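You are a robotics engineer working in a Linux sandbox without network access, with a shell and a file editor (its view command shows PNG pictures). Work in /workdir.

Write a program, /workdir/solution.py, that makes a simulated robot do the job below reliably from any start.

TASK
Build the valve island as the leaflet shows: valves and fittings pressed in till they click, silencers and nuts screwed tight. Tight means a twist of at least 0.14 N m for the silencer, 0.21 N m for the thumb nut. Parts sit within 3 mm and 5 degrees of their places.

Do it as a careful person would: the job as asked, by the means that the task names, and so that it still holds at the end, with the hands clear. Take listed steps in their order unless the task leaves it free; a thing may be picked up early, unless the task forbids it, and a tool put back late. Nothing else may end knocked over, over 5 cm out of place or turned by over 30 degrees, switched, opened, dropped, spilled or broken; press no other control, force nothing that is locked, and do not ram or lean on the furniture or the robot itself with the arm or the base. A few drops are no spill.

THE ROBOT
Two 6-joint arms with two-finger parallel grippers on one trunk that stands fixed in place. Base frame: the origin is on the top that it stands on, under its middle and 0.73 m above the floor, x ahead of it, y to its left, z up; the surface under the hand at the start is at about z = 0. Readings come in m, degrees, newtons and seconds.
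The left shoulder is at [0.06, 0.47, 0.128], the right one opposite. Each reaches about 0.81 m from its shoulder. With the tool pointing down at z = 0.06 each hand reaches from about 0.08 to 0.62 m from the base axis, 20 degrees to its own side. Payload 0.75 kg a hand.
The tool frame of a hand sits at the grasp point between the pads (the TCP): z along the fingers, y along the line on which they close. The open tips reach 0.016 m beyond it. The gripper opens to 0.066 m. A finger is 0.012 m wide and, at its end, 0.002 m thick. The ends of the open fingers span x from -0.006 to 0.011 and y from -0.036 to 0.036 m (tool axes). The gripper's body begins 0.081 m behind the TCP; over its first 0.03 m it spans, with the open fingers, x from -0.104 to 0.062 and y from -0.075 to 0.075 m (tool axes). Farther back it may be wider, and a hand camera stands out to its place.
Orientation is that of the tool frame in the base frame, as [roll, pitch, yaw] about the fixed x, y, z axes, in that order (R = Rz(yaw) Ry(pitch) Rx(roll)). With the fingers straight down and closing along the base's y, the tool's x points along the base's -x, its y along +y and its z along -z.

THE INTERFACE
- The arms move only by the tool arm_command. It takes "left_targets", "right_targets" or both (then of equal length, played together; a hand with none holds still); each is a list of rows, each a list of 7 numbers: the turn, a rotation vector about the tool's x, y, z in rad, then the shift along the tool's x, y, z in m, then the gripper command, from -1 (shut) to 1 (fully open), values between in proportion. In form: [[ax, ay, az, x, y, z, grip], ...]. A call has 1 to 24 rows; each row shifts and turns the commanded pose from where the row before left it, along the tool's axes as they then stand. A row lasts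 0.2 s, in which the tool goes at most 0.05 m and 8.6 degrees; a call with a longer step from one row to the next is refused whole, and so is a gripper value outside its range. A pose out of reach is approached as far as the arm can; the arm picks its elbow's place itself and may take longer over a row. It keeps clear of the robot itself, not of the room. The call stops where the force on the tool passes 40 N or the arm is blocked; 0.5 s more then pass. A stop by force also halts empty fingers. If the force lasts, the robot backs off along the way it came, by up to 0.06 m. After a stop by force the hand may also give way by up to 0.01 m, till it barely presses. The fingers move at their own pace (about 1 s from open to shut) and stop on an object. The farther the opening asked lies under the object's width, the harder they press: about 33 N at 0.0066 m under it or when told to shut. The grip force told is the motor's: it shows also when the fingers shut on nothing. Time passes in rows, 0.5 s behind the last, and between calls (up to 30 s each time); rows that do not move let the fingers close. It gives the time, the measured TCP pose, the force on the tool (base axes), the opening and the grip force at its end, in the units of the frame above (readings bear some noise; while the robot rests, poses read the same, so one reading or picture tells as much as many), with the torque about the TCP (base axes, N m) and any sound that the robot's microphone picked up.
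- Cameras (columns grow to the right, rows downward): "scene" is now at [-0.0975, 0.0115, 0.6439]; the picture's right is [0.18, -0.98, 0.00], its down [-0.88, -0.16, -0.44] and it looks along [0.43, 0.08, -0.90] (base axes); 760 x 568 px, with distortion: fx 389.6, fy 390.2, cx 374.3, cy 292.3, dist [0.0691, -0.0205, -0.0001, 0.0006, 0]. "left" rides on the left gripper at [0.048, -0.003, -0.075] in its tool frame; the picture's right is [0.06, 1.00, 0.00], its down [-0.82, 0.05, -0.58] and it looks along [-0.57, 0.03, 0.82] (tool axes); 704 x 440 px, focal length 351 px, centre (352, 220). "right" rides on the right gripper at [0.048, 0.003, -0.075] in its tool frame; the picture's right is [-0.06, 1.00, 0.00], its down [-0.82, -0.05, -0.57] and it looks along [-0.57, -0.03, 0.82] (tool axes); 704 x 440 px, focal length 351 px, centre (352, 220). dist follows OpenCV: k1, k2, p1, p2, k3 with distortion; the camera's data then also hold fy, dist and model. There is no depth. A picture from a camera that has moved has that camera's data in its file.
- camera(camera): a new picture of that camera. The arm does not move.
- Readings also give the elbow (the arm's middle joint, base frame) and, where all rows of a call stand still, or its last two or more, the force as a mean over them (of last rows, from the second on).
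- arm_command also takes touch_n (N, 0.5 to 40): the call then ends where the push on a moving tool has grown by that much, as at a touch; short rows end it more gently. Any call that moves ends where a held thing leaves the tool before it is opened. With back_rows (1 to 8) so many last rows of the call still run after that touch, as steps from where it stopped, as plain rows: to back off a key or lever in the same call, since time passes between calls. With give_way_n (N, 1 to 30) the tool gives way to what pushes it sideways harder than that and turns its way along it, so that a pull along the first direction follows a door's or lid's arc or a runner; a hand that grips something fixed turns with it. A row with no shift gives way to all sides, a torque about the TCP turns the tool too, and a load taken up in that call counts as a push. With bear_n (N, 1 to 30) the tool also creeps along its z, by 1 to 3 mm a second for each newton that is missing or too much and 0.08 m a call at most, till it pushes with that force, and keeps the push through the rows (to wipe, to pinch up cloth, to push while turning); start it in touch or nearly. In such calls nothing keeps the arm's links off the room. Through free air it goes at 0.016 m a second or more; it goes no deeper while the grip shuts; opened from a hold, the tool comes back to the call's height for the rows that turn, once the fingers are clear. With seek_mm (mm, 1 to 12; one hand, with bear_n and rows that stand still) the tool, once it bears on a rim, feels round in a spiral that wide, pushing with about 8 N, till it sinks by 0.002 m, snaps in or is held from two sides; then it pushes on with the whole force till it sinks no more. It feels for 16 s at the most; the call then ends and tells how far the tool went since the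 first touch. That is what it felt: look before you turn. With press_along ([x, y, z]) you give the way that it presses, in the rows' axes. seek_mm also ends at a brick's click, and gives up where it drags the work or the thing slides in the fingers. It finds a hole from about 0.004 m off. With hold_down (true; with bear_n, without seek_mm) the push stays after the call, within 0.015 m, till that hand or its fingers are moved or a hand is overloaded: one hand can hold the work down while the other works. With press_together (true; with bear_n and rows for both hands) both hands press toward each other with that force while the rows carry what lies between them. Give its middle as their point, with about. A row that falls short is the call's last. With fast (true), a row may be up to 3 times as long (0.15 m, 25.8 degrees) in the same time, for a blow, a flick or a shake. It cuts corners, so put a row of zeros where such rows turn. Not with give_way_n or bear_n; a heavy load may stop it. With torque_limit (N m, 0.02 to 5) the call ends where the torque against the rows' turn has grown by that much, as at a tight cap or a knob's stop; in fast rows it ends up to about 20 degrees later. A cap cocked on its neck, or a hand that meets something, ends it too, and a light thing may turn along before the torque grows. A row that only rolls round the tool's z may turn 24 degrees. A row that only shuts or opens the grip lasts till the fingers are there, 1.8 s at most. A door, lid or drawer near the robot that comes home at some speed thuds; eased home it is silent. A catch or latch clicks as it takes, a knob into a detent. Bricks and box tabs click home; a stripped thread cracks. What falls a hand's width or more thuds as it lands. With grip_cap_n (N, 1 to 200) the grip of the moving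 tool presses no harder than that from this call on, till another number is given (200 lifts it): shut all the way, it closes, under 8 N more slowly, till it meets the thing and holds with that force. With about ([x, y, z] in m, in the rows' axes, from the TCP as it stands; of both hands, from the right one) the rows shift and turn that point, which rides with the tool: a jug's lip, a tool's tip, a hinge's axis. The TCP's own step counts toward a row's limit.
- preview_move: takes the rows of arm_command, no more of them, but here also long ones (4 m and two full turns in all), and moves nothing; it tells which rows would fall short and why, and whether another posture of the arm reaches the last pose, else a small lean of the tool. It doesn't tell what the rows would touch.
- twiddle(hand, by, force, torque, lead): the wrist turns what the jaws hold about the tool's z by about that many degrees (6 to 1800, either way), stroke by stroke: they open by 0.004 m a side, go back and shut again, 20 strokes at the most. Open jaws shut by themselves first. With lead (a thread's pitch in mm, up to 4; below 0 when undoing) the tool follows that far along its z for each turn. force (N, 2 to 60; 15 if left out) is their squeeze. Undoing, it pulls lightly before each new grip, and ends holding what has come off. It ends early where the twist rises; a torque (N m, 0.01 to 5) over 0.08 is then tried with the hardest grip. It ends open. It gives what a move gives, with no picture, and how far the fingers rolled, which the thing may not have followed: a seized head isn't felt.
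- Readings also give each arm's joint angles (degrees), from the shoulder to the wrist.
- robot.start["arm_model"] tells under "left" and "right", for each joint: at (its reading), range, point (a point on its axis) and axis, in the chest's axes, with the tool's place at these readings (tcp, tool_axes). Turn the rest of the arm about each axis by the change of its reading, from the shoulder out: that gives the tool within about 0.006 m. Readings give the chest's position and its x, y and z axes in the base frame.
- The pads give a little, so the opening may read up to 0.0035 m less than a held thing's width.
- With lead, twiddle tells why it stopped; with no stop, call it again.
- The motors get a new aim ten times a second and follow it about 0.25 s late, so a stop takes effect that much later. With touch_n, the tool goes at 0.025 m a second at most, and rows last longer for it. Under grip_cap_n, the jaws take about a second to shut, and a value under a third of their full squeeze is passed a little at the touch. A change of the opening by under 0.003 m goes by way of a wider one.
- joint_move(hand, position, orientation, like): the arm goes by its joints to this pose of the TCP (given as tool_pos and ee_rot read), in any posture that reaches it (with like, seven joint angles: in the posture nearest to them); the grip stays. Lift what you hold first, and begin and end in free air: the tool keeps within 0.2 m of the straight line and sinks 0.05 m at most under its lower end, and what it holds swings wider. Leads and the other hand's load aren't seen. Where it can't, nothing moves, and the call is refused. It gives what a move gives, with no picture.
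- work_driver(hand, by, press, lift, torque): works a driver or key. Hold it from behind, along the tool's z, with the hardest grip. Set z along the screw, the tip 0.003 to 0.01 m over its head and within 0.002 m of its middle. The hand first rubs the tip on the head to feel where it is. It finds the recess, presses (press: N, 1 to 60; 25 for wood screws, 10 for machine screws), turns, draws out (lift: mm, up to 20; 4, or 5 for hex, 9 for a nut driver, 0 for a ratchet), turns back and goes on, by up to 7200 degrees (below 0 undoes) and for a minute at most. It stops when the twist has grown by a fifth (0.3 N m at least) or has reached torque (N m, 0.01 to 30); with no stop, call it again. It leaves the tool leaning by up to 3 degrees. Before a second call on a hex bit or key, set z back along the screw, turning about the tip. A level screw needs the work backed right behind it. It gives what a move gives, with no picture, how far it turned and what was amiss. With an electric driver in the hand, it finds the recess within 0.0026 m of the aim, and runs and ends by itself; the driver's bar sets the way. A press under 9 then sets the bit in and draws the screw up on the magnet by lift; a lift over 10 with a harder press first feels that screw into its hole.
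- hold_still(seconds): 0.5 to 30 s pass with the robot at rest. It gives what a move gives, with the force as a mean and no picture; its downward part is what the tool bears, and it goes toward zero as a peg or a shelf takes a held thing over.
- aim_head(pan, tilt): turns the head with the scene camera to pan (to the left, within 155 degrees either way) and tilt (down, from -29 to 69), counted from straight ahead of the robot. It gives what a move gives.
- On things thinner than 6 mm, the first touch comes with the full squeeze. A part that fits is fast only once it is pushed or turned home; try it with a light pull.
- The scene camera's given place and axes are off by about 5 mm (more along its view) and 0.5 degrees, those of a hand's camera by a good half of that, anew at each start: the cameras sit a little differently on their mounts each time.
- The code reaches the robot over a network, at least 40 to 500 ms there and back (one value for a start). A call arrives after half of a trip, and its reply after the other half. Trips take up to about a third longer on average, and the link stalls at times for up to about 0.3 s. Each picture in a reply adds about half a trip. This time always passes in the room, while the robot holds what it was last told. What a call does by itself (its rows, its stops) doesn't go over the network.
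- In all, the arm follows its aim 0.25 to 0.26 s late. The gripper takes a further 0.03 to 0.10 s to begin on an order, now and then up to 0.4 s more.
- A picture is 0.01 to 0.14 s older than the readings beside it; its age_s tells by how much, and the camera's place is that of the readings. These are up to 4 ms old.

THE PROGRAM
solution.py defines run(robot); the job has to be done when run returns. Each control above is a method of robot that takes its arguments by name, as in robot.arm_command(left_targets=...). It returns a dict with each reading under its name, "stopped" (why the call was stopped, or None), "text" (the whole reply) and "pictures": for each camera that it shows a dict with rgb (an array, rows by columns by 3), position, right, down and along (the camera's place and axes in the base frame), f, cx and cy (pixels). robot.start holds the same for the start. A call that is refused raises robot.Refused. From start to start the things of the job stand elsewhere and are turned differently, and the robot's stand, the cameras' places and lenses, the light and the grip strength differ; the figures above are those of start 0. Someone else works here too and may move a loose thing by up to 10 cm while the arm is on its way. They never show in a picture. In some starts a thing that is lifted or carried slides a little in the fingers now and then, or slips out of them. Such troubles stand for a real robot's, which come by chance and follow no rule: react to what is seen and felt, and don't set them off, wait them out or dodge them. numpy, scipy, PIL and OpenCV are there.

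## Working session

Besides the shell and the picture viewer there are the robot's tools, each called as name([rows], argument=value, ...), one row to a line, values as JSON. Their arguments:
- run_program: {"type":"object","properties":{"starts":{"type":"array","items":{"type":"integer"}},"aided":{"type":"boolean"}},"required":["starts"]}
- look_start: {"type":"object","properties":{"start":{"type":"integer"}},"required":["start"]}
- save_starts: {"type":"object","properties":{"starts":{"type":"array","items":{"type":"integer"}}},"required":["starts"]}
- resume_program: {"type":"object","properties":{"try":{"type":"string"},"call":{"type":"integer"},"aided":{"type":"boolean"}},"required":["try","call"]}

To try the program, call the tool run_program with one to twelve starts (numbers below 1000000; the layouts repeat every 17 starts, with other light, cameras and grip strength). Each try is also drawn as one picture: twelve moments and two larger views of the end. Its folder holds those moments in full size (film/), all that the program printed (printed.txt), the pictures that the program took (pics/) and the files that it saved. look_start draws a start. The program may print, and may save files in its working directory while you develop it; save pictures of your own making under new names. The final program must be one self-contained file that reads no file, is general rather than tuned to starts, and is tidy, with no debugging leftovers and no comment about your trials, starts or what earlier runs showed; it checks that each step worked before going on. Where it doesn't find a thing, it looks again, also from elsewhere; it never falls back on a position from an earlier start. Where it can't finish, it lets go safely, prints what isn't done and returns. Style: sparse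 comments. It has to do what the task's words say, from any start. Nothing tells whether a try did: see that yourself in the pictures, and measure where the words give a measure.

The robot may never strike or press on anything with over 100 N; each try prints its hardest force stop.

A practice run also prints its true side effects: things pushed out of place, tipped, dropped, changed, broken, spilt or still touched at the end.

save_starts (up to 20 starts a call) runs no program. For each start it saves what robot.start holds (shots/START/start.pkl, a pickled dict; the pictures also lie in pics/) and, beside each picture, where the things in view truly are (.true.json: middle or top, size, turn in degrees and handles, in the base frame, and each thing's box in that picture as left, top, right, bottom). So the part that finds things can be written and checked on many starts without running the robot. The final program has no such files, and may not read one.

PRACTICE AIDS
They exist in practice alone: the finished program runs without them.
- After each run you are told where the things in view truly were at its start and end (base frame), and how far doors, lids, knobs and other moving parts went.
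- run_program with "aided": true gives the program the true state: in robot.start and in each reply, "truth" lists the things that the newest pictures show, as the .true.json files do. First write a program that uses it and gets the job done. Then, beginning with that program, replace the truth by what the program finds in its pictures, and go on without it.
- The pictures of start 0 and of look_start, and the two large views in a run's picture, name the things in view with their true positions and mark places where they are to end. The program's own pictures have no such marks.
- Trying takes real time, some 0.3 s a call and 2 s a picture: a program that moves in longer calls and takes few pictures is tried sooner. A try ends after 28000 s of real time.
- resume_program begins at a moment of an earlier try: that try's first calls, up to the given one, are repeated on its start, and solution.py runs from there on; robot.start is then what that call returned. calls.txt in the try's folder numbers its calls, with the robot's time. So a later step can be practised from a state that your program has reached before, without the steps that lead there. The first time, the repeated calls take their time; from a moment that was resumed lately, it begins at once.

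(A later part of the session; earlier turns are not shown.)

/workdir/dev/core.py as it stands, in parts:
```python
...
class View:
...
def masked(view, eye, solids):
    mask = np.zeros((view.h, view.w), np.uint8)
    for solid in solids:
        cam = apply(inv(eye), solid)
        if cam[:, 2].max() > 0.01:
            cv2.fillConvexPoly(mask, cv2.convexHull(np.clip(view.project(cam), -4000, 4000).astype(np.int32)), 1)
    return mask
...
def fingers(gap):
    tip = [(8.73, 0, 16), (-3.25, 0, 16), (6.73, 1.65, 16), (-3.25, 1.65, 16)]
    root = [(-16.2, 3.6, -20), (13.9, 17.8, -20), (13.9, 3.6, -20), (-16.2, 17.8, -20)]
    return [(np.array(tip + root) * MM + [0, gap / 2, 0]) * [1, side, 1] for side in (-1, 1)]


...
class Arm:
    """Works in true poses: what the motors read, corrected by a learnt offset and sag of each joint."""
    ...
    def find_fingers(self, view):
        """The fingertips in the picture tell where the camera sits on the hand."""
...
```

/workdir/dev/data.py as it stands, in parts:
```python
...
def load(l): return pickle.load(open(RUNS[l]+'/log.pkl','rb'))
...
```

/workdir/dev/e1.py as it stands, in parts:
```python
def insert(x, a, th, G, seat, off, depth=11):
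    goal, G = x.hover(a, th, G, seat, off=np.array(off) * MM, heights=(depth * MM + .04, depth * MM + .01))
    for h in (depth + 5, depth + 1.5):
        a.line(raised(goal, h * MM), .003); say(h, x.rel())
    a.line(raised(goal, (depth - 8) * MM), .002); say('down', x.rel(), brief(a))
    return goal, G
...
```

run_program(starts=[210,212,213,214,215,216,217,218,219,220,221,222])

```text
start 210: the program ran to its end; ended at 1925 s after 1077 calls; force stops 0; side effects: none; picture: runs/042_start210/film.png
truly, at the start (base frame, m): manifold middle [0.356, 0.094, 0.038], turned -9.0 degrees; clamp rail middle [0.1, 0.106, 0.015], turned 79.0 degrees; kick valve middle [0.514, 0.233, 0.03], turned -71.0 degrees; lift valve middle [0.193, 0.415, 0.03], turned 1.0 degrees; belt valve middle [0.187, -0.057, 0.03], turned -74.0 degrees; tape valve middle [0.205, 0.348, 0.03], turned 108.0 degrees; tube fitting middle [0.287, -0.32, 0.016], turned -64.0 degrees; tube fitting middle [0.534, -0.171, 0.016], turned -103.0 degrees; tube fitting middle [0.43, -0.054, 0.016], turned 172.0 degrees; tube fitting middle [0.218, -0.263, 0.016], turned -139.0 degrees; silencer middle [0.182, -0.121, 0.026], turned -139.0 degrees; silencer middle [0.317, -0.057, 0.026], turned -131.0 degrees; thumb nut middle [0.294, -0.123, 0.014], turned 121.0 degrees; thumb nut middle [0.255, -0.052, 0.014], turned 124.0 degrees; fittings rack middle [0.39, -0.29, 0.01], turned -90.0 degrees; valve rack middle [0.39, 0.28, 0.01], turned -90.0 degrees
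truly, at the end (base frame, m): manifold middle [0.356, 0.102, 0.038], turned -8.0 degrees; clamp rail middle [0.36, 0.132, 0.065], turned 172.0 degrees; kick valve middle [0.31, 0.123, 0.042], turned -8.0 degrees; lift valve middle [0.342, 0.118, 0.042], turned -8.0 degrees; belt valve middle [0.374, 0.114, 0.043], turned -8.0 degrees; tape valve middle [0.405, 0.11, 0.043], turned -8.0 degrees; tube fitting middle [0.335, 0.069, 0.029], turned 169.0 degrees; tube fitting middle [0.367, 0.064, 0.029], turned -35.0 degrees; tube fitting middle [0.303, 0.073, 0.029], turned -167.0 degrees; tube fitting middle [0.398, 0.06, 0.029], turned 71.0 degrees; silencer middle [0.463, 0.061, 0.041], turned -109.0 degrees; silencer middle [0.241, 0.092, 0.041], turned -6.0 degrees; thumb nut middle [0.447, 0.121, 0.069], turned -160.0 degrees; thumb nut middle [0.273, 0.145, 0.069], turned 138.0 degrees; fittings rack middle [0.39, -0.29, 0.01], turned -90.0 degrees; valve rack middle [0.39, 0.28, 0.01], turned -90.0 degrees
The valve island is built.

start 212: the program ran to its end; ended at 2456 s after 1432 calls; force stops 0; side effects: none; picture: runs/042_start212/film.png
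truly, at the start (base frame, m): manifold middle [0.317, -0.05, 0.038], turned -85.0 degrees; clamp rail middle [0.24, 0.33, 0.015], turned -75.0 degrees; kick valve middle [0.427, 0.379, 0.03], turned 114.0 degrees; lift valve middle [0.521, 0.013, 0.03], turned -23.0 degrees; belt valve middle [0.49, 0.203, 0.03], turned 139.0 degrees; tape valve middle [0.263, 0.135, 0.03], turned 104.0 degrees; tube fitting middle [0.095, -0.341, 0.016], turned 60.0 degrees; tube fitting middle [0.477, -0.194, 0.016], turned 62.0 degrees; tube fitting middle [0.223, -0.172, 0.016], turned -169.0 degrees; tube fitting middle [0.322, -0.454, 0.016], turned 171.0 degrees; silencer middle [0.226, -0.106, 0.026], turned -174.0 degrees; silencer middle [0.269, -0.279, 0.026], turned 58.0 degrees; thumb nut middle [0.486, -0.076, 0.014], turned -34.0 degrees; thumb nut middle [0.453, -0.142, 0.014], turned 139.0 degrees; fittings rack middle [0.39, -0.34, 0.01], turned -90.0 degrees; valve rack middle [0.39, 0.23, 0.01], turned -90.0 degrees
truly, at the end (base frame, m): manifold middle [0.305, -0.055, 0.038], turned -92.0 degrees; clamp rail middle [0.337, -0.055, 0.065], turned 88.0 degrees; kick valve middle [0.321, -0.007, 0.043], turned -92.0 degrees; lift valve middle [0.32, -0.039, 0.043], turned -92.0 degrees; belt valve middle [0.319, -0.071, 0.042], turned -92.0 degrees; tape valve middle [0.318, -0.103, 0.042], turned -92.0 degrees; tube fitting middle [0.27, -0.038, 0.029], turned 164.0 degrees; tube fitting middle [0.268, -0.101, 0.029], turned -148.0 degrees; tube fitting middle [0.269, -0.069, 0.029], turned -50.0 degrees; tube fitting middle [0.271, -0.006, 0.029], turned -25.0 degrees; silencer middle [0.276, -0.166, 0.041], turned -23.0 degrees; silencer middle [0.283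, 0.058, 0.041], turned -125.0 degrees; thumb nut middle [0.339, 0.032, 0.069], turned -31.0 degrees; thumb nut middle [0.333, -0.144, 0.069], turned 124.0 degrees; fittings rack middle [0.39, -0.34, 0.01], turned -90.0 degrees; safety goggles middle [0.65, -0.6, 0.037], turned -78.0 degrees
The valve island is built.

start 213: the program ran to its end; ended at 1649 s after 1004 calls; force stops 0; side effects: none; picture: runs/042_start213/film.png
truly, at the start (base frame, m): manifold middle [0.336, 0.006, 0.038], turned -90.0 degrees; clamp rail middle [0.3, 0.269, 0.015], turned -96.0 degrees; kick valve middle [0.441, 0.05, 0.03], turned 161.0 degrees; lift valve middle [0.498, 0.272, 0.03], turned 72.0 degrees; belt valve middle [0.311, 0.479, 0.03], turned 72.0 degrees; tape valve middle [0.219, 0.179, 0.03], turned -46.0 degrees; tube fitting middle [0.207, 0.042, 0.016], turned -7.0 degrees; tube fitting middle [0.095, -0.07, 0.016], turned 113.0 degrees; tube fitting middle [0.445, -0.09, 0.016], turned 83.0 degrees; tube fitting middle [0.272, -0.19, 0.016], turned -31.0 degrees; silencer middle [0.322, -0.36, 0.026], turned -151.0 degrees; silencer middle [0.427, -0.171, 0.026], turned 145.0 degrees; thumb nut middle [0.154, 0.009, 0.014], turned 133.0 degrees; thumb nut middle [0.098, -0.003, 0.014], turned 159.0 degrees; valve rack middle [0.39, 0.28, 0.01], turned -90.0 degrees; fittings rack middle [0.39, -0.29, 0.01], turned -90.0 degrees
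truly, at the end (base frame, m): manifold middle [0.325, 0.002, 0.038], turned -94.0 degrees; clamp rail middle [0.355, 0.001, 0.065], turned 86.0 degrees; kick valve middle [0.341, 0.049, 0.042], turned -94.0 degrees; lift valve middle [0.339, 0.017, 0.042], turned -94.0 degrees; belt valve middle [0.337, -0.014, 0.043], turned -94.0 degrees; tape valve middle [0.335, -0.046, 0.043], turned -94.0 degrees; tube fitting middle [0.292, 0.053, 0.029], turned -117.0 degrees; tube fitting middle [0.288, -0.011, 0.029], turned -145.0 degrees; tube fitting middle [0.29, 0.021, 0.029], turned -145.0 degrees; tube fitting middle [0.286, -0.043, 0.029], turned 85.0 degrees; silencer middle [0.306, 0.116, 0.041], turned 72.0 degrees; silencer middle [0.292, -0.108, 0.041], turned -108.0 degrees; thumb nut middle [0.361, 0.088, 0.069], turned -161.0 degrees; thumb nut middle [0.35, -0.087, 0.069], turned -97.0 degrees; valve rack middle [0.39, 0.28, 0.01], turned -90.0 degrees; fittings rack middle [0.39, -0.29, 0.01], turned -90.0 degrees
The valve island is built.

start 214: the program ran to its end; ended at 1895 s after 1078 calls; force stops 0; side effects: none; picture: runs/042_start214/film.png
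truly, at the start (base frame, m): manifold middle [0.284, -0.008, 0.038], turned -91.0 degrees; clamp rail middle [0.141, 0.187, 0.015], turned 1.0 degrees; kick valve middle [0.348, 0.433, 0.03], turned 86.0 degrees; lift valve middle [0.415, 0.063, 0.03], turned 151.0 degrees; belt valve middle [0.42, 0.144, 0.011], turned -168.0 degrees; tape valve middle [0.25, 0.318, 0.03], turned -171.0 degrees; tube fitting middle [0.288, -0.347, 0.016], turned -72.0 degrees; tube fitting middle [0.481, -0.291, 0.016], turned -147.0 degrees; tube fitting middle [0.424, -0.408, 0.016], turned 179.0 degrees; tube fitting middle [0.237, -0.25, 0.016], turned 58.0 degrees; silencer middle [0.474, -0.215, 0.026], turned -174.0 degrees; silencer middle [0.509, -0.144, 0.026], turned -46.0 degrees; thumb nut middle [0.178, 0.057, 0.014], turned 75.0 degrees; thumb nut middle [0.379, -0.438, 0.014], turned 39.0 degrees; fittings rack middle [0.39, -0.29, 0.01], turned -90.0 degrees; valve rack middle [0.458, 0.275, 0.01], turned -81.0 degrees
truly, at the end (base frame, m): manifold middle [0.273, -0.009, 0.038], turned -93.0 degrees; clamp rail middle [0.303, -0.011, 0.065], turned -93.0 degrees; kick valve middle [0.289, 0.038, 0.042], turned -93.0 degrees; lift valve middle [0.288, 0.006, 0.042], turned -93.0 degrees; belt valve middle [0.286, -0.026, 0.043], turned -93.0 degrees; tape valve middle [0.284, -0.058, 0.043], turned -93.0 degrees; tube fitting middle [0.24, 0.041, 0.029], turned 76.0 degrees; tube fitting middle [0.234, -0.055, 0.03], turned 14.0 degrees; tube fitting middle [0.238, 0.009, 0.029], turned -80.0 degrees; tube fitting middle [0.236, -0.023, 0.029], turned -172.0 degrees; silencer middle [0.241, -0.119, 0.041], turned 4.0 degrees; silencer middle [0.253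, 0.104, 0.041], turned 43.0 degrees; thumb nut middle [0.309, 0.077, 0.069], turned 95.0 degrees; thumb nut middle [0.299, -0.099, 0.069], turned 170.0 degrees; fittings rack middle [0.39, -0.29, 0.01], turned -90.0 degrees; safety goggles middle [0.65, -0.55, 0.037], turned -78.0 degrees
The valve island is built.

start 215: the program ran to its end; ended at 2292 s after 1242 calls; force stops 0; side effects: none; picture: runs/042_start215/film.png
truly, at the start (base frame, m): manifold middle [0.226, -0.098, 0.038], turned 12.0 degrees; clamp rail middle [0.074, 0.245, 0.015], turned 72.0 degrees; kick valve middle [0.229, 0.166, 0.03], turned -117.0 degrees; lift valve middle [0.422, -0.06, 0.03], turned -157.0 degrees; belt valve middle [0.466, 0.194, 0.03], turned -8.0 degrees; tape valve middle [0.244, 0.099, 0.03], turned 98.0 degrees; tube fitting middle [0.316, 0.018, 0.016], turned -66.0 degrees; tube fitting middle [0.201, -0.39, 0.016], turned 173.0 degrees; tube fitting middle [0.46, -0.168, 0.016], turned 104.0 degrees; tube fitting middle [0.235, -0.455, 0.016], turned -97.0 degrees; silencer middle [0.305, -0.409, 0.026], turned -63.0 degrees; silencer middle [0.451, -0.353, 0.026], turned -146.0 degrees; thumb nut middle [0.248, -0.306, 0.014], turned -7.0 degrees; thumb nut middle [0.179, -0.296, 0.014], turned 133.0 degrees; valve rack middle [0.34, 0.23, 0.01], turned -90.0 degrees; fittings rack middle [0.349, -0.308, 0.01], turned -105.0 degrees
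truly, at the end (base frame, m): manifold middle [0.229, -0.12, 0.038], turned 9.0 degrees; clamp rail middle [0.225, -0.089, 0.065], turned -171.0 degrees; kick valve middle [0.18, -0.114, 0.043], turned 9.0 degrees; lift valve middle [0.212, -0.109, 0.043], turned 9.0 degrees; belt valve middle [0.243, -0.104, 0.042], turned 9.0 degrees; tape valve middle [0.275, -0.099, 0.042], turned 9.0 degrees; tube fitting middle [0.283, -0.148, 0.03], turned 168.0 degrees; tube fitting middle [0.188, -0.163, 0.029], turned 80.0 degrees; tube fitting middle [0.219, -0.158, 0.029], turned -158.0 degrees; tube fitting middle [0.251, -0.153, 0.029], turned -164.0 degrees; silencer middle [0.344, -0.128, 0.041], turned 45.0 degrees; silencer middle [0.123, -0.163, 0.041], turned -10.0 degrees; thumb nut middle [0.312, -0.075, 0.069], turned -14.0 degrees; thumb nut middle [0.138, -0.103, 0.069], turned 180.0 degrees; fittings rack middle [0.349, -0.308, 0.01], turned -105.0 degrees; safety goggles middle [0.6, -0.6, 0.037], turned -78.0 degrees
The valve island is built.

start 216: the program ran to its end; ended at 1969 s after 1238 calls; force stops 0; side effects: none; picture: runs/042_start216/film.png
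truly, at the start (base frame, m): manifold middle [0.214, -0.051, 0.038], turned 102.0 degrees; clamp rail middle [0.397, 0.135, 0.015], turned -172.0 degrees; kick valve middle [0.363, -0.038, 0.03], turned -55.0 degrees; lift valve middle [0.265, 0.216, 0.03], turned 73.0 degrees; belt valve middle [0.179, 0.318, 0.03], turned -161.0 degrees; tape valve middle [0.433, 0.032, 0.03], turned -98.0 degrees; tube fitting middle [0.231, -0.316, 0.016], turned 169.0 degrees; tube fitting middle [0.359, -0.116, 0.016], turned -63.0 degrees; tube fitting middle [0.48, -0.141, 0.016], turned 63.0 degrees; tube fitting middle [0.242, -0.358, 0.016], turned 57.0 degrees; silencer middle [0.309, -0.346, 0.026], turned 97.0 degrees; silencer middle [0.321, -0.24, 0.026], turned 42.0 degrees; thumb nut middle [0.5, -0.378, 0.014], turned 13.0 degrees; thumb nut middle [0.074, -0.328, 0.014], turned -118.0 degrees; fittings rack middle [0.39, -0.29, 0.01], turned -90.0 degrees; valve rack middle [0.39, 0.28, 0.01], turned -90.0 degrees
truly, at the end (base frame, m): manifold middle [0.201, -0.063, 0.038], turned 106.0 degrees; clamp rail middle [0.173, -0.072, 0.065], turned 106.0 degrees; kick valve middle [0.201, -0.113, 0.042], turned 106.0 degrees; lift valve middle [0.192, -0.082, 0.042], turned 106.0 degrees; belt valve middle [0.184, -0.051, 0.043], turned 106.0 degrees; tape valve middle [0.175, -0.021, 0.043], turned 106.0 degrees; tube fitting middle [0.249, -0.099, 0.029], turned 117.0 degrees; tube fitting middle [0.24, -0.068, 0.029], turned -91.0 degrees; tube fitting middle [0.223, -0.007, 0.029], turned -16.0 degrees; tube fitting middle [0.232, -0.038, 0.029], turned 48.0 degrees; silencer middle [0.195, 0.052, 0.041], turned -45.0 degrees; silencer middle [0.257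, -0.163, 0.041], turned -118.0 degrees; thumb nut middle [0.196, -0.156, 0.069], turned 66.0 degrees; thumb nut middle [0.147, 0.013, 0.069], turned 155.0 degrees; fittings rack middle [0.39, -0.29, 0.01], turned -90.0 degrees; valve rack middle [0.39, 0.28, 0.01], turned -90.0 degrees
The valve island is built.

start 217: the program ran to its end; ended at 2091 s after 1196 calls; force stops 0; side effects: none; picture: runs/042_start217/film.png
truly, at the start (base frame, m): manifold middle [0.258, -0.054, 0.038], turned -86.0 degrees; clamp rail middle [0.223, 0.328, 0.015], turned 84.0 degrees; kick valve middle [0.181, 0.17, 0.03], turned -97.0 degrees; lift valve middle [0.461, 0.172, 0.03], turned 56.0 degrees; belt valve middle [0.42, 0.27, 0.03], turned -7.0 degrees; tape valve middle [0.426, -0.033, 0.03], turned 34.0 degrees; tube fitting middle [0.407, -0.218, 0.016], turned 102.0 degrees; tube fitting middle [0.44, -0.153, 0.016], turned 71.0 degrees; tube fitting middle [0.176, -0.324, 0.016], turned -173.0 degrees; tube fitting middle [0.155, -0.264, 0.016], turned 130.0 degrees; silencer middle [0.123, -0.308, 0.026], turned 95.0 degrees; silencer middle [0.274, -0.333, 0.026], turned 17.0 degrees; thumb nut middle [0.157, -0.031, 0.014], turned -4.0 degrees; thumb nut middle [0.431, -0.421, 0.014], turned -26.0 degrees; fittings rack middle [0.34, -0.34, 0.01], turned -90.0 degrees; valve rack middle [0.34, 0.23, 0.01], turned -90.0 degrees
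truly, at the end (base frame, m): manifold middle [0.251, -0.058, 0.038], turned -88.0 degrees; clamp rail middle [0.283, -0.057, 0.065], turned -89.0 degrees; kick valve middle [0.263, -0.01, 0.043], turned -88.0 degrees; lift valve middle [0.264, -0.042, 0.043], turned -88.0 degrees; belt valve middle [0.265, -0.074, 0.042], turned -88.0 degrees; tape valve middle [0.266, -0.106, 0.042], turned -88.0 degrees; tube fitting middle [0.215, -0.043, 0.029], turned -104.0 degrees; tube fitting middle [0.216, -0.075, 0.029], turned -149.0 degrees; tube fitting middle [0.214, -0.011, 0.029], turned -66.0 degrees; tube fitting middle [0.216, -0.107, 0.029], turned -106.0 degrees; silencer middle [0.222, 0.053, 0.041], turned 34.0 degrees; silencer middle [0.228, -0.171, 0.041], turned -147.0 degrees; thumb nut middle [0.285, -0.145, 0.069], turned -34.0 degrees; thumb nut middle [0.279, 0.031, 0.069], turned 121.0 degrees; fittings rack middle [0.34, -0.34, 0.01], turned -90.0 degrees; safety goggles middle [0.6, -0.6, 0.037], turned -78.0 degrees
The valve island is built.

start 218: the program ran to its end; ended at 1864 s after 1164 calls; force stops 0; side effects: none; picture: runs/042_start218/film.png
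truly, at the start (base frame, m): manifold middle [0.225, -0.02, 0.038], turned 2.0 degrees; clamp rail middle [0.3, 0.316, 0.015], turned -104.0 degrees; kick valve middle [0.15, 0.283, 0.03], turned 23.0 degrees; lift valve middle [0.449, 0.078, 0.03], turned 143.0 degrees; belt valve middle [0.153, 0.128, 0.03], turned -14.0 degrees; tape valve middle [0.521, 0.371, 0.03], turned 45.0 degrees; tube fitting middle [0.297, -0.367, 0.016], turned -108.0 degrees; tube fitting middle [0.498, -0.389, 0.016], turned 95.0 degrees; tube fitting middle [0.275, -0.298, 0.016], turned -12.0 degrees; tube fitting middle [0.097, -0.229, 0.016], turned -81.0 degrees; silencer middle [0.475, -0.23, 0.012], turned 112.0 degrees; silencer middle [0.292, -0.223, 0.026], turned 146.0 degrees; thumb nut middle [0.424, -0.16, 0.014], turned -169.0 degrees; thumb nut middle [0.326, -0.51, 0.014], turned -133.0 degrees; fittings rack middle [0.39, -0.34, 0.01], turned -90.0 degrees; valve rack middle [0.39, 0.23, 0.01], turned -90.0 degrees
truly, at the end (base frame, m): manifold middle [0.227, -0.039, 0.038], turned 1.0 degrees; clamp rail middle [0.227, -0.009, 0.065], turned 1.0 degrees; kick valve middle [0.179, -0.025, 0.042], turned 1.0 degrees; lift valve middle [0.211, -0.025, 0.042], turned 1.0 degrees; belt valve middle [0.243, -0.024, 0.043], turned 1.0 degrees; tape valve middle [0.275, -0.024, 0.043], turned 1.0 degrees; tube fitting middle [0.212, -0.075, 0.029], turned 132.0 degrees; tube fitting middle [0.276, -0.074, 0.029], turned 19.0 degrees; tube fitting middle [0.244, -0.074, 0.029], turned -146.0 degrees; tube fitting middle [0.18, -0.076, 0.029], turned 114.0 degrees; silencer middle [0.116, -0.067, 0.041], turned 29.0 degrees; silencer middle [0.34, -0.063, 0.041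], turned -61.0 degrees; thumb nut middle [0.139, -0.009, 0.069], turned -132.0 degrees; thumb nut middle [0.315, -0.006, 0.069], turned 2.0 degrees; fittings rack middle [0.39, -0.34, 0.01], turned -90.0 degrees; safety goggles middle [0.65, -0.6, 0.037], turned -78.0 degrees
The valve island is built.

start 219: the program ran to its end; ended at 2287 s after 1444 calls; force stops 0; side effects: none; picture: runs/042_start219/film.png
truly, at the start (base frame, m): manifold middle [0.323, 0.105, 0.038], turned -95.0 degrees; clamp rail middle [0.036, 0.257, 0.015], turned -8.0 degrees; kick valve middle [0.221, 0.181, 0.03], turned -178.0 degrees; lift valve middle [0.203, 0.402, 0.03], turned -41.0 degrees; belt valve middle [0.458, 0.197, 0.03], turned 124.0 degrees; tape valve middle [0.437, 0.096, 0.03], turned 117.0 degrees; tube fitting middle [0.466, -0.294, 0.016], turned 64.0 degrees; tube fitting middle [0.193, 0.093, 0.016], turned 150.0 degrees; tube fitting middle [0.266, -0.145, 0.016], turned -15.0 degrees; tube fitting middle [0.34, -0.309, 0.016], turned 108.0 degrees; silencer middle [0.308, -0.147, 0.026], turned -46.0 degrees; silencer middle [0.462, -0.118, 0.026], turned 107.0 degrees; thumb nut middle [0.206, -0.053, 0.014], turned 13.0 degrees; thumb nut middle [0.534, -0.129, 0.014], turned -29.0 degrees; fittings rack middle [0.39, -0.19, 0.01], turned -90.0 degrees; leaflet middle [0.62, 0.154, 0.133], turned -91.0 degrees
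truly, at the end (base frame, m): manifold middle [0.325, 0.111, 0.038], turned -98.0 degrees; clamp rail middle [0.355, 0.108, 0.065], turned -98.0 degrees; kick valve middle [0.345, 0.157, 0.042], turned -98.0 degrees; lift valve middle [0.341, 0.125, 0.042], turned -98.0 degrees; belt valve middle [0.337, 0.094, 0.043], turned -98.0 degrees; tape valve middle [0.332, 0.062, 0.043], turned -98.0 degrees; tube fitting middle [0.292, 0.132, 0.03], turned 29.0 degrees; tube fitting middle [0.283, 0.069, 0.029], turned 38.0 degrees; tube fitting middle [0.296, 0.164, 0.029], turned 40.0 degrees; tube fitting middle [0.287, 0.1, 0.029], turned -121.0 degrees; silencer middle [0.284, 0.004, 0.041], turned 148.0 degrees; silencer middle [0.314, 0.226, 0.041], turned -163.0 degrees; thumb nut middle [0.368, 0.194, 0.069], turned 28.0 degrees; thumb nut middle [0.344, 0.02, 0.069], turned 14.0 degrees; valve rack middle [0.39, 0.38, 0.01], turned -90.0 degrees
The valve island is built.

start 220: the program ran to its end; ended at 2775 s after 1666 calls; force stops 0; side effects: none; picture: runs/042_start220/film.png
truly, at the start (base frame, m): manifold middle [0.358, 0.049, 0.038], turned -180.0 degrees; clamp rail middle [0.163, 0.328, 0.015], turned 76.0 degrees; kick valve middle [0.329, 0.413, 0.03], turned -162.0 degrees; lift valve middle [0.259, 0.214, 0.03], turned 162.0 degrees; belt valve middle [0.517, 0.255, 0.011], turned -177.0 degrees; tape valve middle [0.416, 0.404, 0.03], turned -6.0 degrees; tube fitting middle [0.28, -0.267, 0.016], turned 62.0 degrees; tube fitting middle [0.307, -0.197, 0.016], turned -146.0 degrees; tube fitting middle [0.341, -0.131, 0.016], turned -135.0 degrees; tube fitting middle [0.26, -0.398, 0.016], turned 62.0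 degrees; silencer middle [0.377, -0.257, 0.026], turned 147.0 degrees; silencer middle [0.174, -0.29, 0.026], turned 120.0 degrees; thumb nut middle [0.278, -0.136, 0.014], turned 1.0 degrees; thumb nut middle [0.387, -0.094, 0.014], turned 70.0 degrees; fittings rack middle [0.449, -0.321, 0.01], turned -79.0 degrees; valve rack middle [0.44, 0.23, 0.01], turned -84.0 degrees
truly, at the end (base frame, m): manifold middle [0.352, 0.06, 0.038], turned -178.0 degrees; clamp rail middle [0.353, 0.028, 0.065], turned 2.0 degrees; kick valve middle [0.4, 0.048, 0.043], turned -178.0 degrees; lift valve middle [0.368, 0.047, 0.043], turned -178.0 degrees; belt valve middle [0.336, 0.045, 0.042], turned -178.0 degrees; tape valve middle [0.304, 0.044, 0.042], turned -178.0 degrees; tube fitting middle [0.335, 0.095, 0.029], turned -83.0 degrees; tube fitting middle [0.367, 0.096, 0.029], turned 66.0 degrees; tube fitting middle [0.398, 0.097, 0.029], turned 78.0 degrees; tube fitting middle [0.303, 0.094, 0.029], turned -54.0 degrees; silencer middle [0.463, 0.09, 0.041], turned -25.0 degrees; silencer middle [0.239, 0.082, 0.041], turned -12.0 degrees; thumb nut middle [0.265, 0.026, 0.069], turned 9.0 degrees; thumb nut middle [0.441, 0.032, 0.069], turned 90.0 degrees; fittings rack middle [0.449, -0.321, 0.01], turned -79.0 degrees; safety goggles middle [0.65, -0.55, 0.037], turned -78.0 degrees
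The valve island is built.

start 221: the program ran to its end; ended at 1832 s after 991 calls; force stops 0; side effects: none; picture: runs/042_start221/film.png
truly, at the start (base frame, m): manifold middle [0.271, 0.07, 0.038], turned -95.0 degrees; clamp rail middle [0.141, 0.251, 0.015], turned -113.0 degrees; kick valve middle [0.444, 0.191, 0.03], turned 28.0 degrees; lift valve middle [0.243, 0.377, 0.03], turned -45.0 degrees; belt valve middle [0.391, 0.016, 0.03], turned 30.0 degrees; tape valve middle [0.205, 0.455, 0.03], turned 31.0 degrees; tube fitting middle [0.363, 0.085, 0.016], turned 114.0 degrees; tube fitting middle [0.067, -0.063, 0.016], turned 29.0 degrees; tube fitting middle [0.42, -0.042, 0.016], turned 76.0 degrees; tube fitting middle [0.176, -0.151, 0.016], turned -72.0 degrees; silencer middle [0.271, -0.283, 0.026], turned 130.0 degrees; silencer middle [0.242, -0.146, 0.026], turned -66.0 degrees; thumb nut middle [0.198, -0.273, 0.014], turned -90.0 degrees; thumb nut middle [0.119, 0.046, 0.014], turned -33.0 degrees; fittings rack middle [0.333, -0.246, 0.01], turned -93.0 degrees; valve rack middle [0.34, 0.33, 0.01], turned -90.0 degrees
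truly, at the end (base frame, m): manifold middle [0.265, 0.075, 0.038], turned -93.0 degrees; clamp rail middle [0.295, 0.073, 0.065], turned -93.0 degrees; kick valve middle [0.281, 0.122, 0.042], turned -93.0 degrees; lift valve middle [0.279, 0.09, 0.042], turned -93.0 degrees; belt valve middle [0.278, 0.058, 0.043], turned -93.0 degrees; tape valve middle [0.276, 0.026, 0.043], turned -93.0 degrees; tube fitting middle [0.228, 0.06, 0.029], turned -38.0 degrees; tube fitting middle [0.229, 0.092, 0.029], turned -108.0 degrees; tube fitting middle [0.231, 0.124, 0.029], turned 151.0 degrees; tube fitting middle [0.226, 0.028, 0.029], turned 16.0 degrees; silencer middle [0.244, 0.188, 0.041], turned 24.0 degrees; silencer middle [0.233, -0.036, 0.041], turned 86.0 degrees; thumb nut middle [0.292, -0.015, 0.069], turned -3.0 degrees; thumb nut middle [0.3, 0.161, 0.069], turned -32.0 degrees; valve rack middle [0.34, 0.33, 0.01], turned -90.0 degrees; safety goggles middle [0.6, -0.5, 0.037], turned -78.0 degrees
The valve island is built.

start 222: the program ran to its end; ended at 3298 s after 1718 calls; force stops 0; side effects: none; picture: runs/042_start222/film.png
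truly, at the start (base frame, m): manifold middle [0.386, -0.006, 0.038], turned -131.0 degrees; clamp rail middle [0.3, 0.409, 0.015], turned 78.0 degrees; kick valve middle [0.095, 0.267, 0.011], turned 9.0 degrees; lift valve middle [0.298, 0.233, 0.03], turned 73.0 degrees; belt valve middle [0.475, 0.217, 0.03], turned -148.0 degrees; tube fitting middle [0.212, -0.05, 0.016], turned -45.0 degrees; tube fitting middle [0.167, 0.025, 0.016], turned 57.0 degrees; tube fitting middle [0.34, -0.359, 0.016], turned -56.0 degrees; tube fitting middle [0.384, -0.414, 0.016], turned -121.0 degrees; silencer middle [0.331, -0.214, 0.026], turned -11.0 degrees; silencer middle [0.488, -0.262, 0.026], turned -116.0 degrees; thumb nut middle [0.477, -0.2, 0.014], turned 4.0 degrees; thumb nut middle [0.232, -0.222, 0.014], turned 6.0 degrees; fittings rack middle [0.39, -0.24, 0.01], turned -90.0 degrees; leaflet middle [0.629, 0.068, 0.133], turned -89.0 degrees; valve rack middle [0.39, 0.33, 0.01], turned -90.0 degrees
truly, at the end (base frame, m): manifold middle [0.388, -0.005, 0.038], turned -133.0 degrees; clamp rail middle [0.411, -0.027, 0.065], turned 47.0 degrees; kick valve middle [0.431, 0.021, 0.043], turned -133.0 degrees; lift valve middle [0.409, -0.003, 0.043], turned -133.0 degrees; belt valve middle [0.387, -0.026, 0.042], turned -133.0 degrees; tape valve middle [0.365, -0.049, 0.042], turned -133.0 degrees; tube fitting middle [0.329, -0.015, 0.03], turned 16.0 degrees; tube fitting middle [0.351, 0.008, 0.029], turned 119.0 degrees; tube fitting middle [0.373, 0.032, 0.029], turned 11.0 degrees; tube fitting middle [0.395, 0.055, 0.03], turned -50.0 degrees; silencer middle [0.446, 0.095, 0.041], turned -109.0 degrees; silencer middle [0.292, -0.068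, 0.041], turned 67.0 degrees; thumb nut middle [0.35, -0.09, 0.069], turned 9.0 degrees; thumb nut middle [0.471, 0.038, 0.069], turned 37.0 degrees; valve rack middle [0.39, 0.33, 0.01], turned -90.0 degrees; fittings rack middle [0.39, -0.24, 0.01], turned -90.0 degrees
The valve island is built.
```

```bash
cd /workdir && cat > dev/audit.py <<'EOF'
import sys,glob,json,pickle; sys.path.insert(0,'dev')
import core; from core import *
def pic(f):
    p=json.load(open(f[:-4]+'.json')); p['rgb']=cv2.imread(f)[...,::-1].copy(); return p
N=lambda f:int(f.split('/')[-1].split('_')[0])
for d in sorted(glob.glob('runs/%s_start*'%sys.argv[1])):
    fs=sorted(glob.glob(d+'/pics/*.png'),key=N); s=int(d.split('start')[1])
    class R:
        start=dict(pickle.load(open('shots/%d/start.pkl'%(s%17),'rb')))
    masks={}
    for side in ('left','right'):
        arm=Arm(R(),side); v=View(pic(d+'/pics/000_%s.png'%side)); arm.gap=.0659; arm.find_fingers(v); arm.gap=0
        tips=[np.vstack([f[:4],.6*f[:4]+.4*f[4:]]) for f in fingers(0)]
        m=cv2.erode(masked(v,arm.lens,[np.vstack(tips)]),np.ones((3,3))); ring=cv2.dilate(m,np.ones((41,41)))-cv2.dilate(m,np.ones((15,15)))
        ring[np.argwhere(m)[:,0].min()+8:]=0; masks[side]=m,ring
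    shut=[]
    for f in fs:
        if 'scene' in f: continue
        g=cv2.imread(f).max(2).astype(float); m,ring=masks['right' if 'right' in f else 'left']
        if np.percentile(g[m>0],85)<62 and np.median(g[ring>0])>85: shut.append(N(f))
    print(s,'surveys',[N(f) for f in fs if 'scene' in f][1:],'shut',shut,flush=True)
EOF
python dev/audit.py 042; python dev/audit.py 041 | sed 's/surveys \[.*\] shut/shut/'; cat runs/042_start222/printed.txt; ls runs/042_start222
```

```text
210 surveys [5, 65, 129, 180, 221, 272, 313, 365, 407, 533, 542, 575, 731, 771, 932, 1004] shut [947]
212 surveys [5, 83, 127, 180, 216, 274, 328, 369, 410, 456, 660, 681, 856, 916, 1231] shut [652, 1062, 1071]
213 surveys [6, 79, 131, 182, 247, 294, 341, 384, 437, 553, 587, 693, 746, 893] shut [760, 764, 767, 992]
214 surveys [6, 68, 131, 173, 208, 241, 292, 350, 404, 454, 517, 626, 717, 780, 830, 963] shut [842, 846, 849]
215 surveys [5, 74, 126, 170, 210, 245, 296, 343, 393, 435, 475, 584, 707, 741, 780, 1015, 1057] shut [926, 928, 930, 933, 936, 998, 1000, 1002, 1043, 1071, 1075]
216 surveys [5, 67, 123, 177, 198, 228, 268, 315, 359, 400, 452, 491, 597, 712, 752, 990, 1060, 1194, 1257] shut [770, 1000, 1002, 1011, 1017, 1022, 1024, 1174, 1242]
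217 surveys [6, 72, 131, 174, 225, 268, 309, 374, 419, 459, 558, 590, 626, 740, 794, 1020] shut [806, 809, 811, 817, 969, 1013, 1187]
218 surveys [5, 67, 116, 140, 184, 247, 293, 335, 382, 421, 530, 562, 594, 709, 746, 923, 1166] shut [765, 769, 771, 789, 985, 1151, 1155]
219 surveys [6, 64, 111, 154, 198, 244, 310, 349, 395, 449, 487, 524, 560, 673, 697, 706, 739, 772, 908, 945, 1125, 1226, 1266] shut [329, 412, 690, 956, 960, 963, 969]
220 surveys [6, 71, 115, 164, 203, 236, 275, 317, 364, 399, 446, 478, 527, 557, 598, 772, 807, 972, 1022, 1186, 1227, 1334, 1372, 1578] shut [1172, 1174, 1387]
221 surveys [6, 71, 130, 182, 233, 296, 355, 394, 436, 538, 571, 690, 734, 894] shut [542, 749, 753, 759, 871, 873, 875, 906, 910]
222 surveys [6, 76, 129, 165, 228, 273, 323, 366, 418, 450, 509, 538, 568, 590, 621, 675, 706, 726, 835, 871, 978, 1013, 1053, 1267, 1371, 1401, 1446] shut [594, 839, 1067, 1227, 1253, 1364, 1382, 1386, 1413]
200 shut []
201 shut [962]
202 shut [823, 827, 998, 1004, 1007, 1009, 1011]
203 shut []
204 shut []
205 shut [1027, 1030, 1033, 1035]
206 shut [881, 884, 887, 892, 1040, 1044, 1047, 1052]
207 shut [842]
208 shut [1049, 1056, 1125]
209 shut [1243, 1402, 1404, 1419, 1455, 1459, 1705, 1707]
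210 shut []
211 shut []
The valve island is built.
calls.txt
film
film.png
pics
printed.txt
solution.py
```

```bash
cd /workdir && cmp solution.py final_v2.py && echo same && wc -l solution.py && grep -n "open(\|imwrite\|pickle\|truth\|dbg" solution.py | head; ls -d tries/042* runs/042* 2>/dev/null | head -20; ls; cat dev/raw.py; cat dev/audit.py
```

```text
same
1828 solution.py
runs/042_start210
runs/042_start212
runs/042_start213
runs/042_start214
runs/042_start215
runs/042_start216
runs/042_start217
runs/042_start218
runs/042_start219
runs/042_start220
runs/042_start221
runs/042_start222
__pycache__
build.sh
dev
final.sh
final_v1.py
final_v2.py
pics
runs
shots
solution.py
src
src_bak_0700
src_v2
start0
v
# raw.py RUN scale cols n1 n2 ... | a-b
import sys,glob,cv2,numpy as np
d='/workdir/runs/'+sys.argv[1]+'/pics/'; sc=float(sys.argv[2]); cols=int(sys.argv[3])
fs=sorted(glob.glob(d+'*.png'),key=lambda f:int(f.split('/')[-1].split('_')[0])); N=lambda f:int(f.split('/')[-1].split('_')[0])
sel=[]
for a in sys.argv[4:]:
    lo,hi=(map(int,a.split('-')) if '-' in a else (int(a),int(a))); sel+=[f for f in fs if lo<=N(f)<=hi]
ims=[]
for f in sel:
    im=cv2.imread(f)
    if 'scene' in f: im=im[100:320,204:556]
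    im=cv2.resize(im,(int(704*sc),int(440*sc)),interpolation=cv2.INTER_AREA); cv2.putText(im,f.split('/')[-1][:-4],(4,14),0,.5,(0,0,255),1); ims.append(im)
while len(ims)%cols: ims.append(ims[0]*0)
cv2.imwrite('/workdir/v/a.png',np.vstack([np.hstack(ims[i:i+cols]) for i in range(0,len(ims),cols)])); print(len(sel))
import sys,glob,json,pickle; sys.path.insert(0,'dev')
import core; from core import *
def pic(f):
    p=json.load(open(f[:-4]+'.json')); p['rgb']=cv2.imread(f)[...,::-1].copy(); return p
N=lambda f:int(f.split('/')[-1].split('_')[0])
for d in sorted(glob.glob('runs/%s_start*'%sys.argv[1])):
    fs=sorted(glob.glob(d+'/pics/*.png'),key=N); s=int(d.split('start')[1])
    class R:
        start=dict(pickle.load(open('shots/%d/start.pkl'%(s%17),'rb')))
    masks={}
    for side in ('left','right'):
        arm=Arm(R(),side); v=View(pic(d+'/pics/000_%s.png'%side)); arm.gap=.0659; arm.find_fingers(v); arm.gap=0
        tips=[np.vstack([f[:4],.6*f[:4]+.4*f[4:]]) for f in fingers(0)]
        m=cv2.erode(masked(v,arm.lens,[np.vstack(tips)]),np.ones((3,3))); ring=cv2.dilate(m,np.ones((41,41)))-cv2.dilate(m,np.ones((15,15)))
        ring[np.argwhere(m)[:,0].min()+8:]=0; masks[side]=m,ring
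    shut=[]
    for f in fs:
        if 'scene' in f: continue
        g=cv2.imread(f).max(2).astype(float); m,ring=masks['right' if 'right' in f else 'left']
        if np.percentile(g[m>0],85)<62 and np.median(g[ring>0])>85: shut.append(N(f))
    print(s,'surveys',[N(f) for f in fs if 'scene' in f][1:],'shut',shut,flush=True)
```

```bash
cd /workdir && python dev/raw.py 042_start219 0.55 3 329 412 690 && cp v/a.png v/a1.png && python dev/raw.py 042_start212 0.55 1 652 && cp v/a.png v/a2.png && python dev/raw.py 042_start221 0.55 1 542 && cp v/a.png v/a3.png && python dev/raw.py 042_start222 0.55 2 594 839 && cp v/a.png v/a4.png && python -c "
import cv2,numpy as np
a=[cv2.imread('v/a%d.png'%i) for i in (1,2,3,4)]
top=np.hstack([a[0],a[1]]); bot=np.hstack([a[2],a[3],a[1]*0])
cv2.imwrite('v/a.png',np.vstack([top,bot]))"; for d in runs/042_*; do echo == $d; cat $d/printed.txt | head -20; ls $d; done | head -120; head -30 runs/042_start219/calls.txt
```

```text
3
1
1
2
== runs/042_start210
The valve island is built.
calls.txt
film
film.png
pics
printed.txt
solution.py
== runs/042_start212
The valve island is built.
calls.txt
film
film.png
pics
printed.txt
solution.py
== runs/042_start213
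The valve island is built.
calls.txt
film
film.png
pics
printed.txt
solution.py
== runs/042_start214
The valve island is built.
calls.txt
film
film.png
pics
printed.txt
solution.py
== runs/042_start215
The valve island is built.
calls.txt
film
film.png
pics
printed.txt
solution.py
== runs/042_start216
The valve island is built.
calls.txt
film
film.png
pics
printed.txt
solution.py
== runs/042_start217
The valve island is built.
calls.txt
film
film.png
pics
printed.txt
solution.py
== runs/042_start218
The valve island is built.
calls.txt
film
film.png
pics
printed.txt
solution.py
== runs/042_start219
The valve island is built.
calls.txt
film
film.png
pics
printed.txt
solution.py
== runs/042_start220
The valve island is built.
calls.txt
film
film.png
pics
printed.txt
solution.py
== runs/042_start221
The valve island is built.
calls.txt
film
film.png
pics
printed.txt
solution.py
== runs/042_start222
The valve island is built.
calls.txt
film
film.png
pics
printed.txt
solution.py
1 1.2 s aim_head
2 6.6 s arm_command
3 11.8 s arm_command
4 11.9 s camera
5 27.2 s arm_command
6 27.2 s camera
7 31.1 s arm_command
8 31.2 s camera
9 36.3 s arm_command
10 36.3 s camera
11 37.3 s arm_command
12 41.3 s arm_command
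13 45.3 s arm_command
14 45.4 s camera
15 47.5 s arm_command
16 49.0 s arm_command
17 50.6 s arm_command
18 52.2 s arm_command
19 52.3 s camera
20 55.0 s arm_command
21 55.1 s camera
22 56.8 s arm_command
23 58.6 s arm_command
24 58.6 s camera
25 60.9 s arm_command
26 64.9 s arm_command
27 66.3 s arm_command
28 66.3 s camera
29 68.5 s arm_command
30 70.1 s arm_command
```

View /workdir/v/a.png

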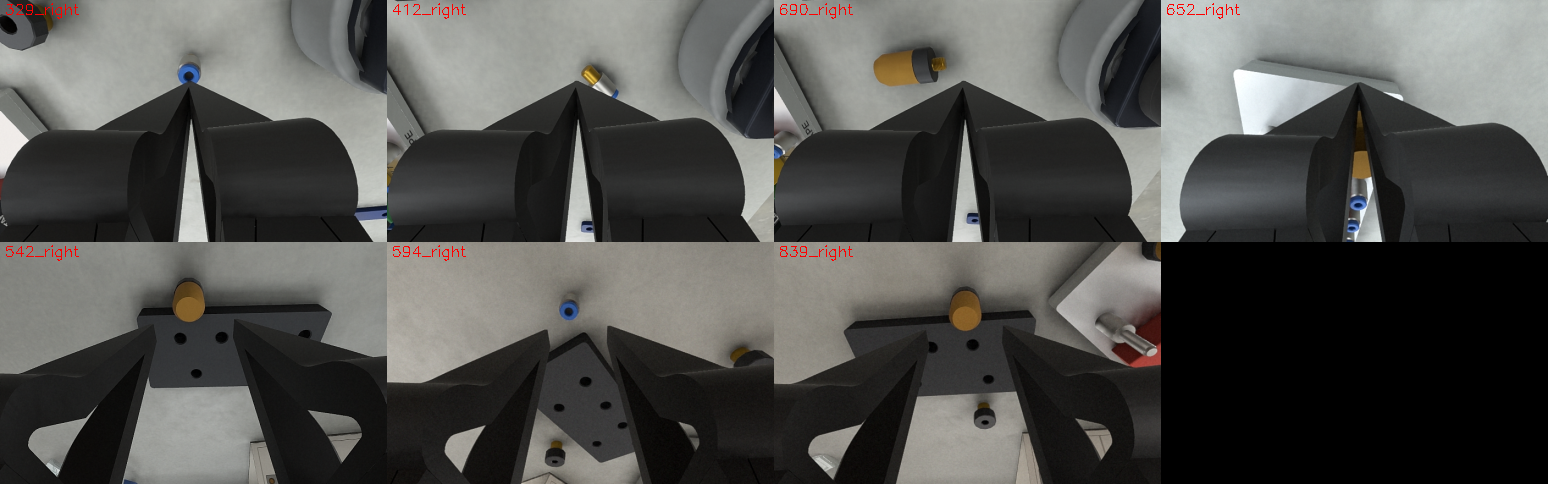

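```bash
cd /workdir && python dev/raw.py 042_start219 0.4 6 312-335 395-420 672-695 && cp v/a.png v/a1.png; python dev/raw.py 042_start212 0.4 6 630-690; cp v/a.png v/a2.png; timeout 500 python dev/audit.py 042
```

```text
18
16
210 surveys [5, 65, 129, 180, 221, 272, 313, 365, 407, 533, 542, 575, 731, 771, 932, 1004] shut [947]
212 surveys [5, 83, 127, 180, 216, 274, 328, 369, 410, 456, 660, 681, 856, 916, 1231] shut [652, 1062, 1071]
213 surveys [6, 79, 131, 182, 247, 294, 341, 384, 437, 553, 587, 693, 746, 893] shut [760, 764, 767, 992]
214 surveys [6, 68, 131, 173, 208, 241, 292, 350, 404, 454, 517, 626, 717, 780, 830, 963] shut [842, 846, 849]
215 surveys [5, 74, 126, 170, 210, 245, 296, 343, 393, 435, 475, 584, 707, 741, 780, 1015, 1057] shut [926, 928, 930, 933, 936, 998, 1000, 1002, 1043, 1071, 1075]
216 surveys [5, 67, 123, 177, 198, 228, 268, 315, 359, 400, 452, 491, 597, 712, 752, 990, 1060, 1194, 1257] shut [770, 1000, 1002, 1011, 1017, 1022, 1024, 1174, 1242]
217 surveys [6, 72, 131, 174, 225, 268, 309, 374, 419, 459, 558, 590, 626, 740, 794, 1020] shut [806, 809, 811, 817, 969, 1013, 1187]
218 surveys [5, 67, 116, 140, 184, 247, 293, 335, 382, 421, 530, 562, 594, 709, 746, 923, 1166] shut [765, 769, 771, 789, 985, 1151, 1155]
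219 surveys [6, 64, 111, 154, 198, 244, 310, 349, 395, 449, 487, 524, 560, 673, 697, 706, 739, 772, 908, 945, 1125, 1226, 1266] shut [329, 412, 690, 956, 960, 963, 969]
220 surveys [6, 71, 115, 164, 203, 236, 275, 317, 364, 399, 446, 478, 527, 557, 598, 772, 807, 972, 1022, 1186, 1227, 1334, 1372, 1578] shut [1172, 1174, 1387]
221 surveys [6, 71, 130, 182, 233, 296, 355, 394, 436, 538, 571, 690, 734, 894] shut [542, 749, 753, 759, 871, 873, 875, 906, 910]
222 surveys [6, 76, 129, 165, 228, 273, 323, 366, 418, 450, 509, 538, 568, 590, 621, 675, 706, 726, 835, 871, 978, 1013, 1053, 1267, 1371, 1401, 1446] shut [594, 839, 1067, 1227, 1253, 1364, 1382, 1386, 1413]
```

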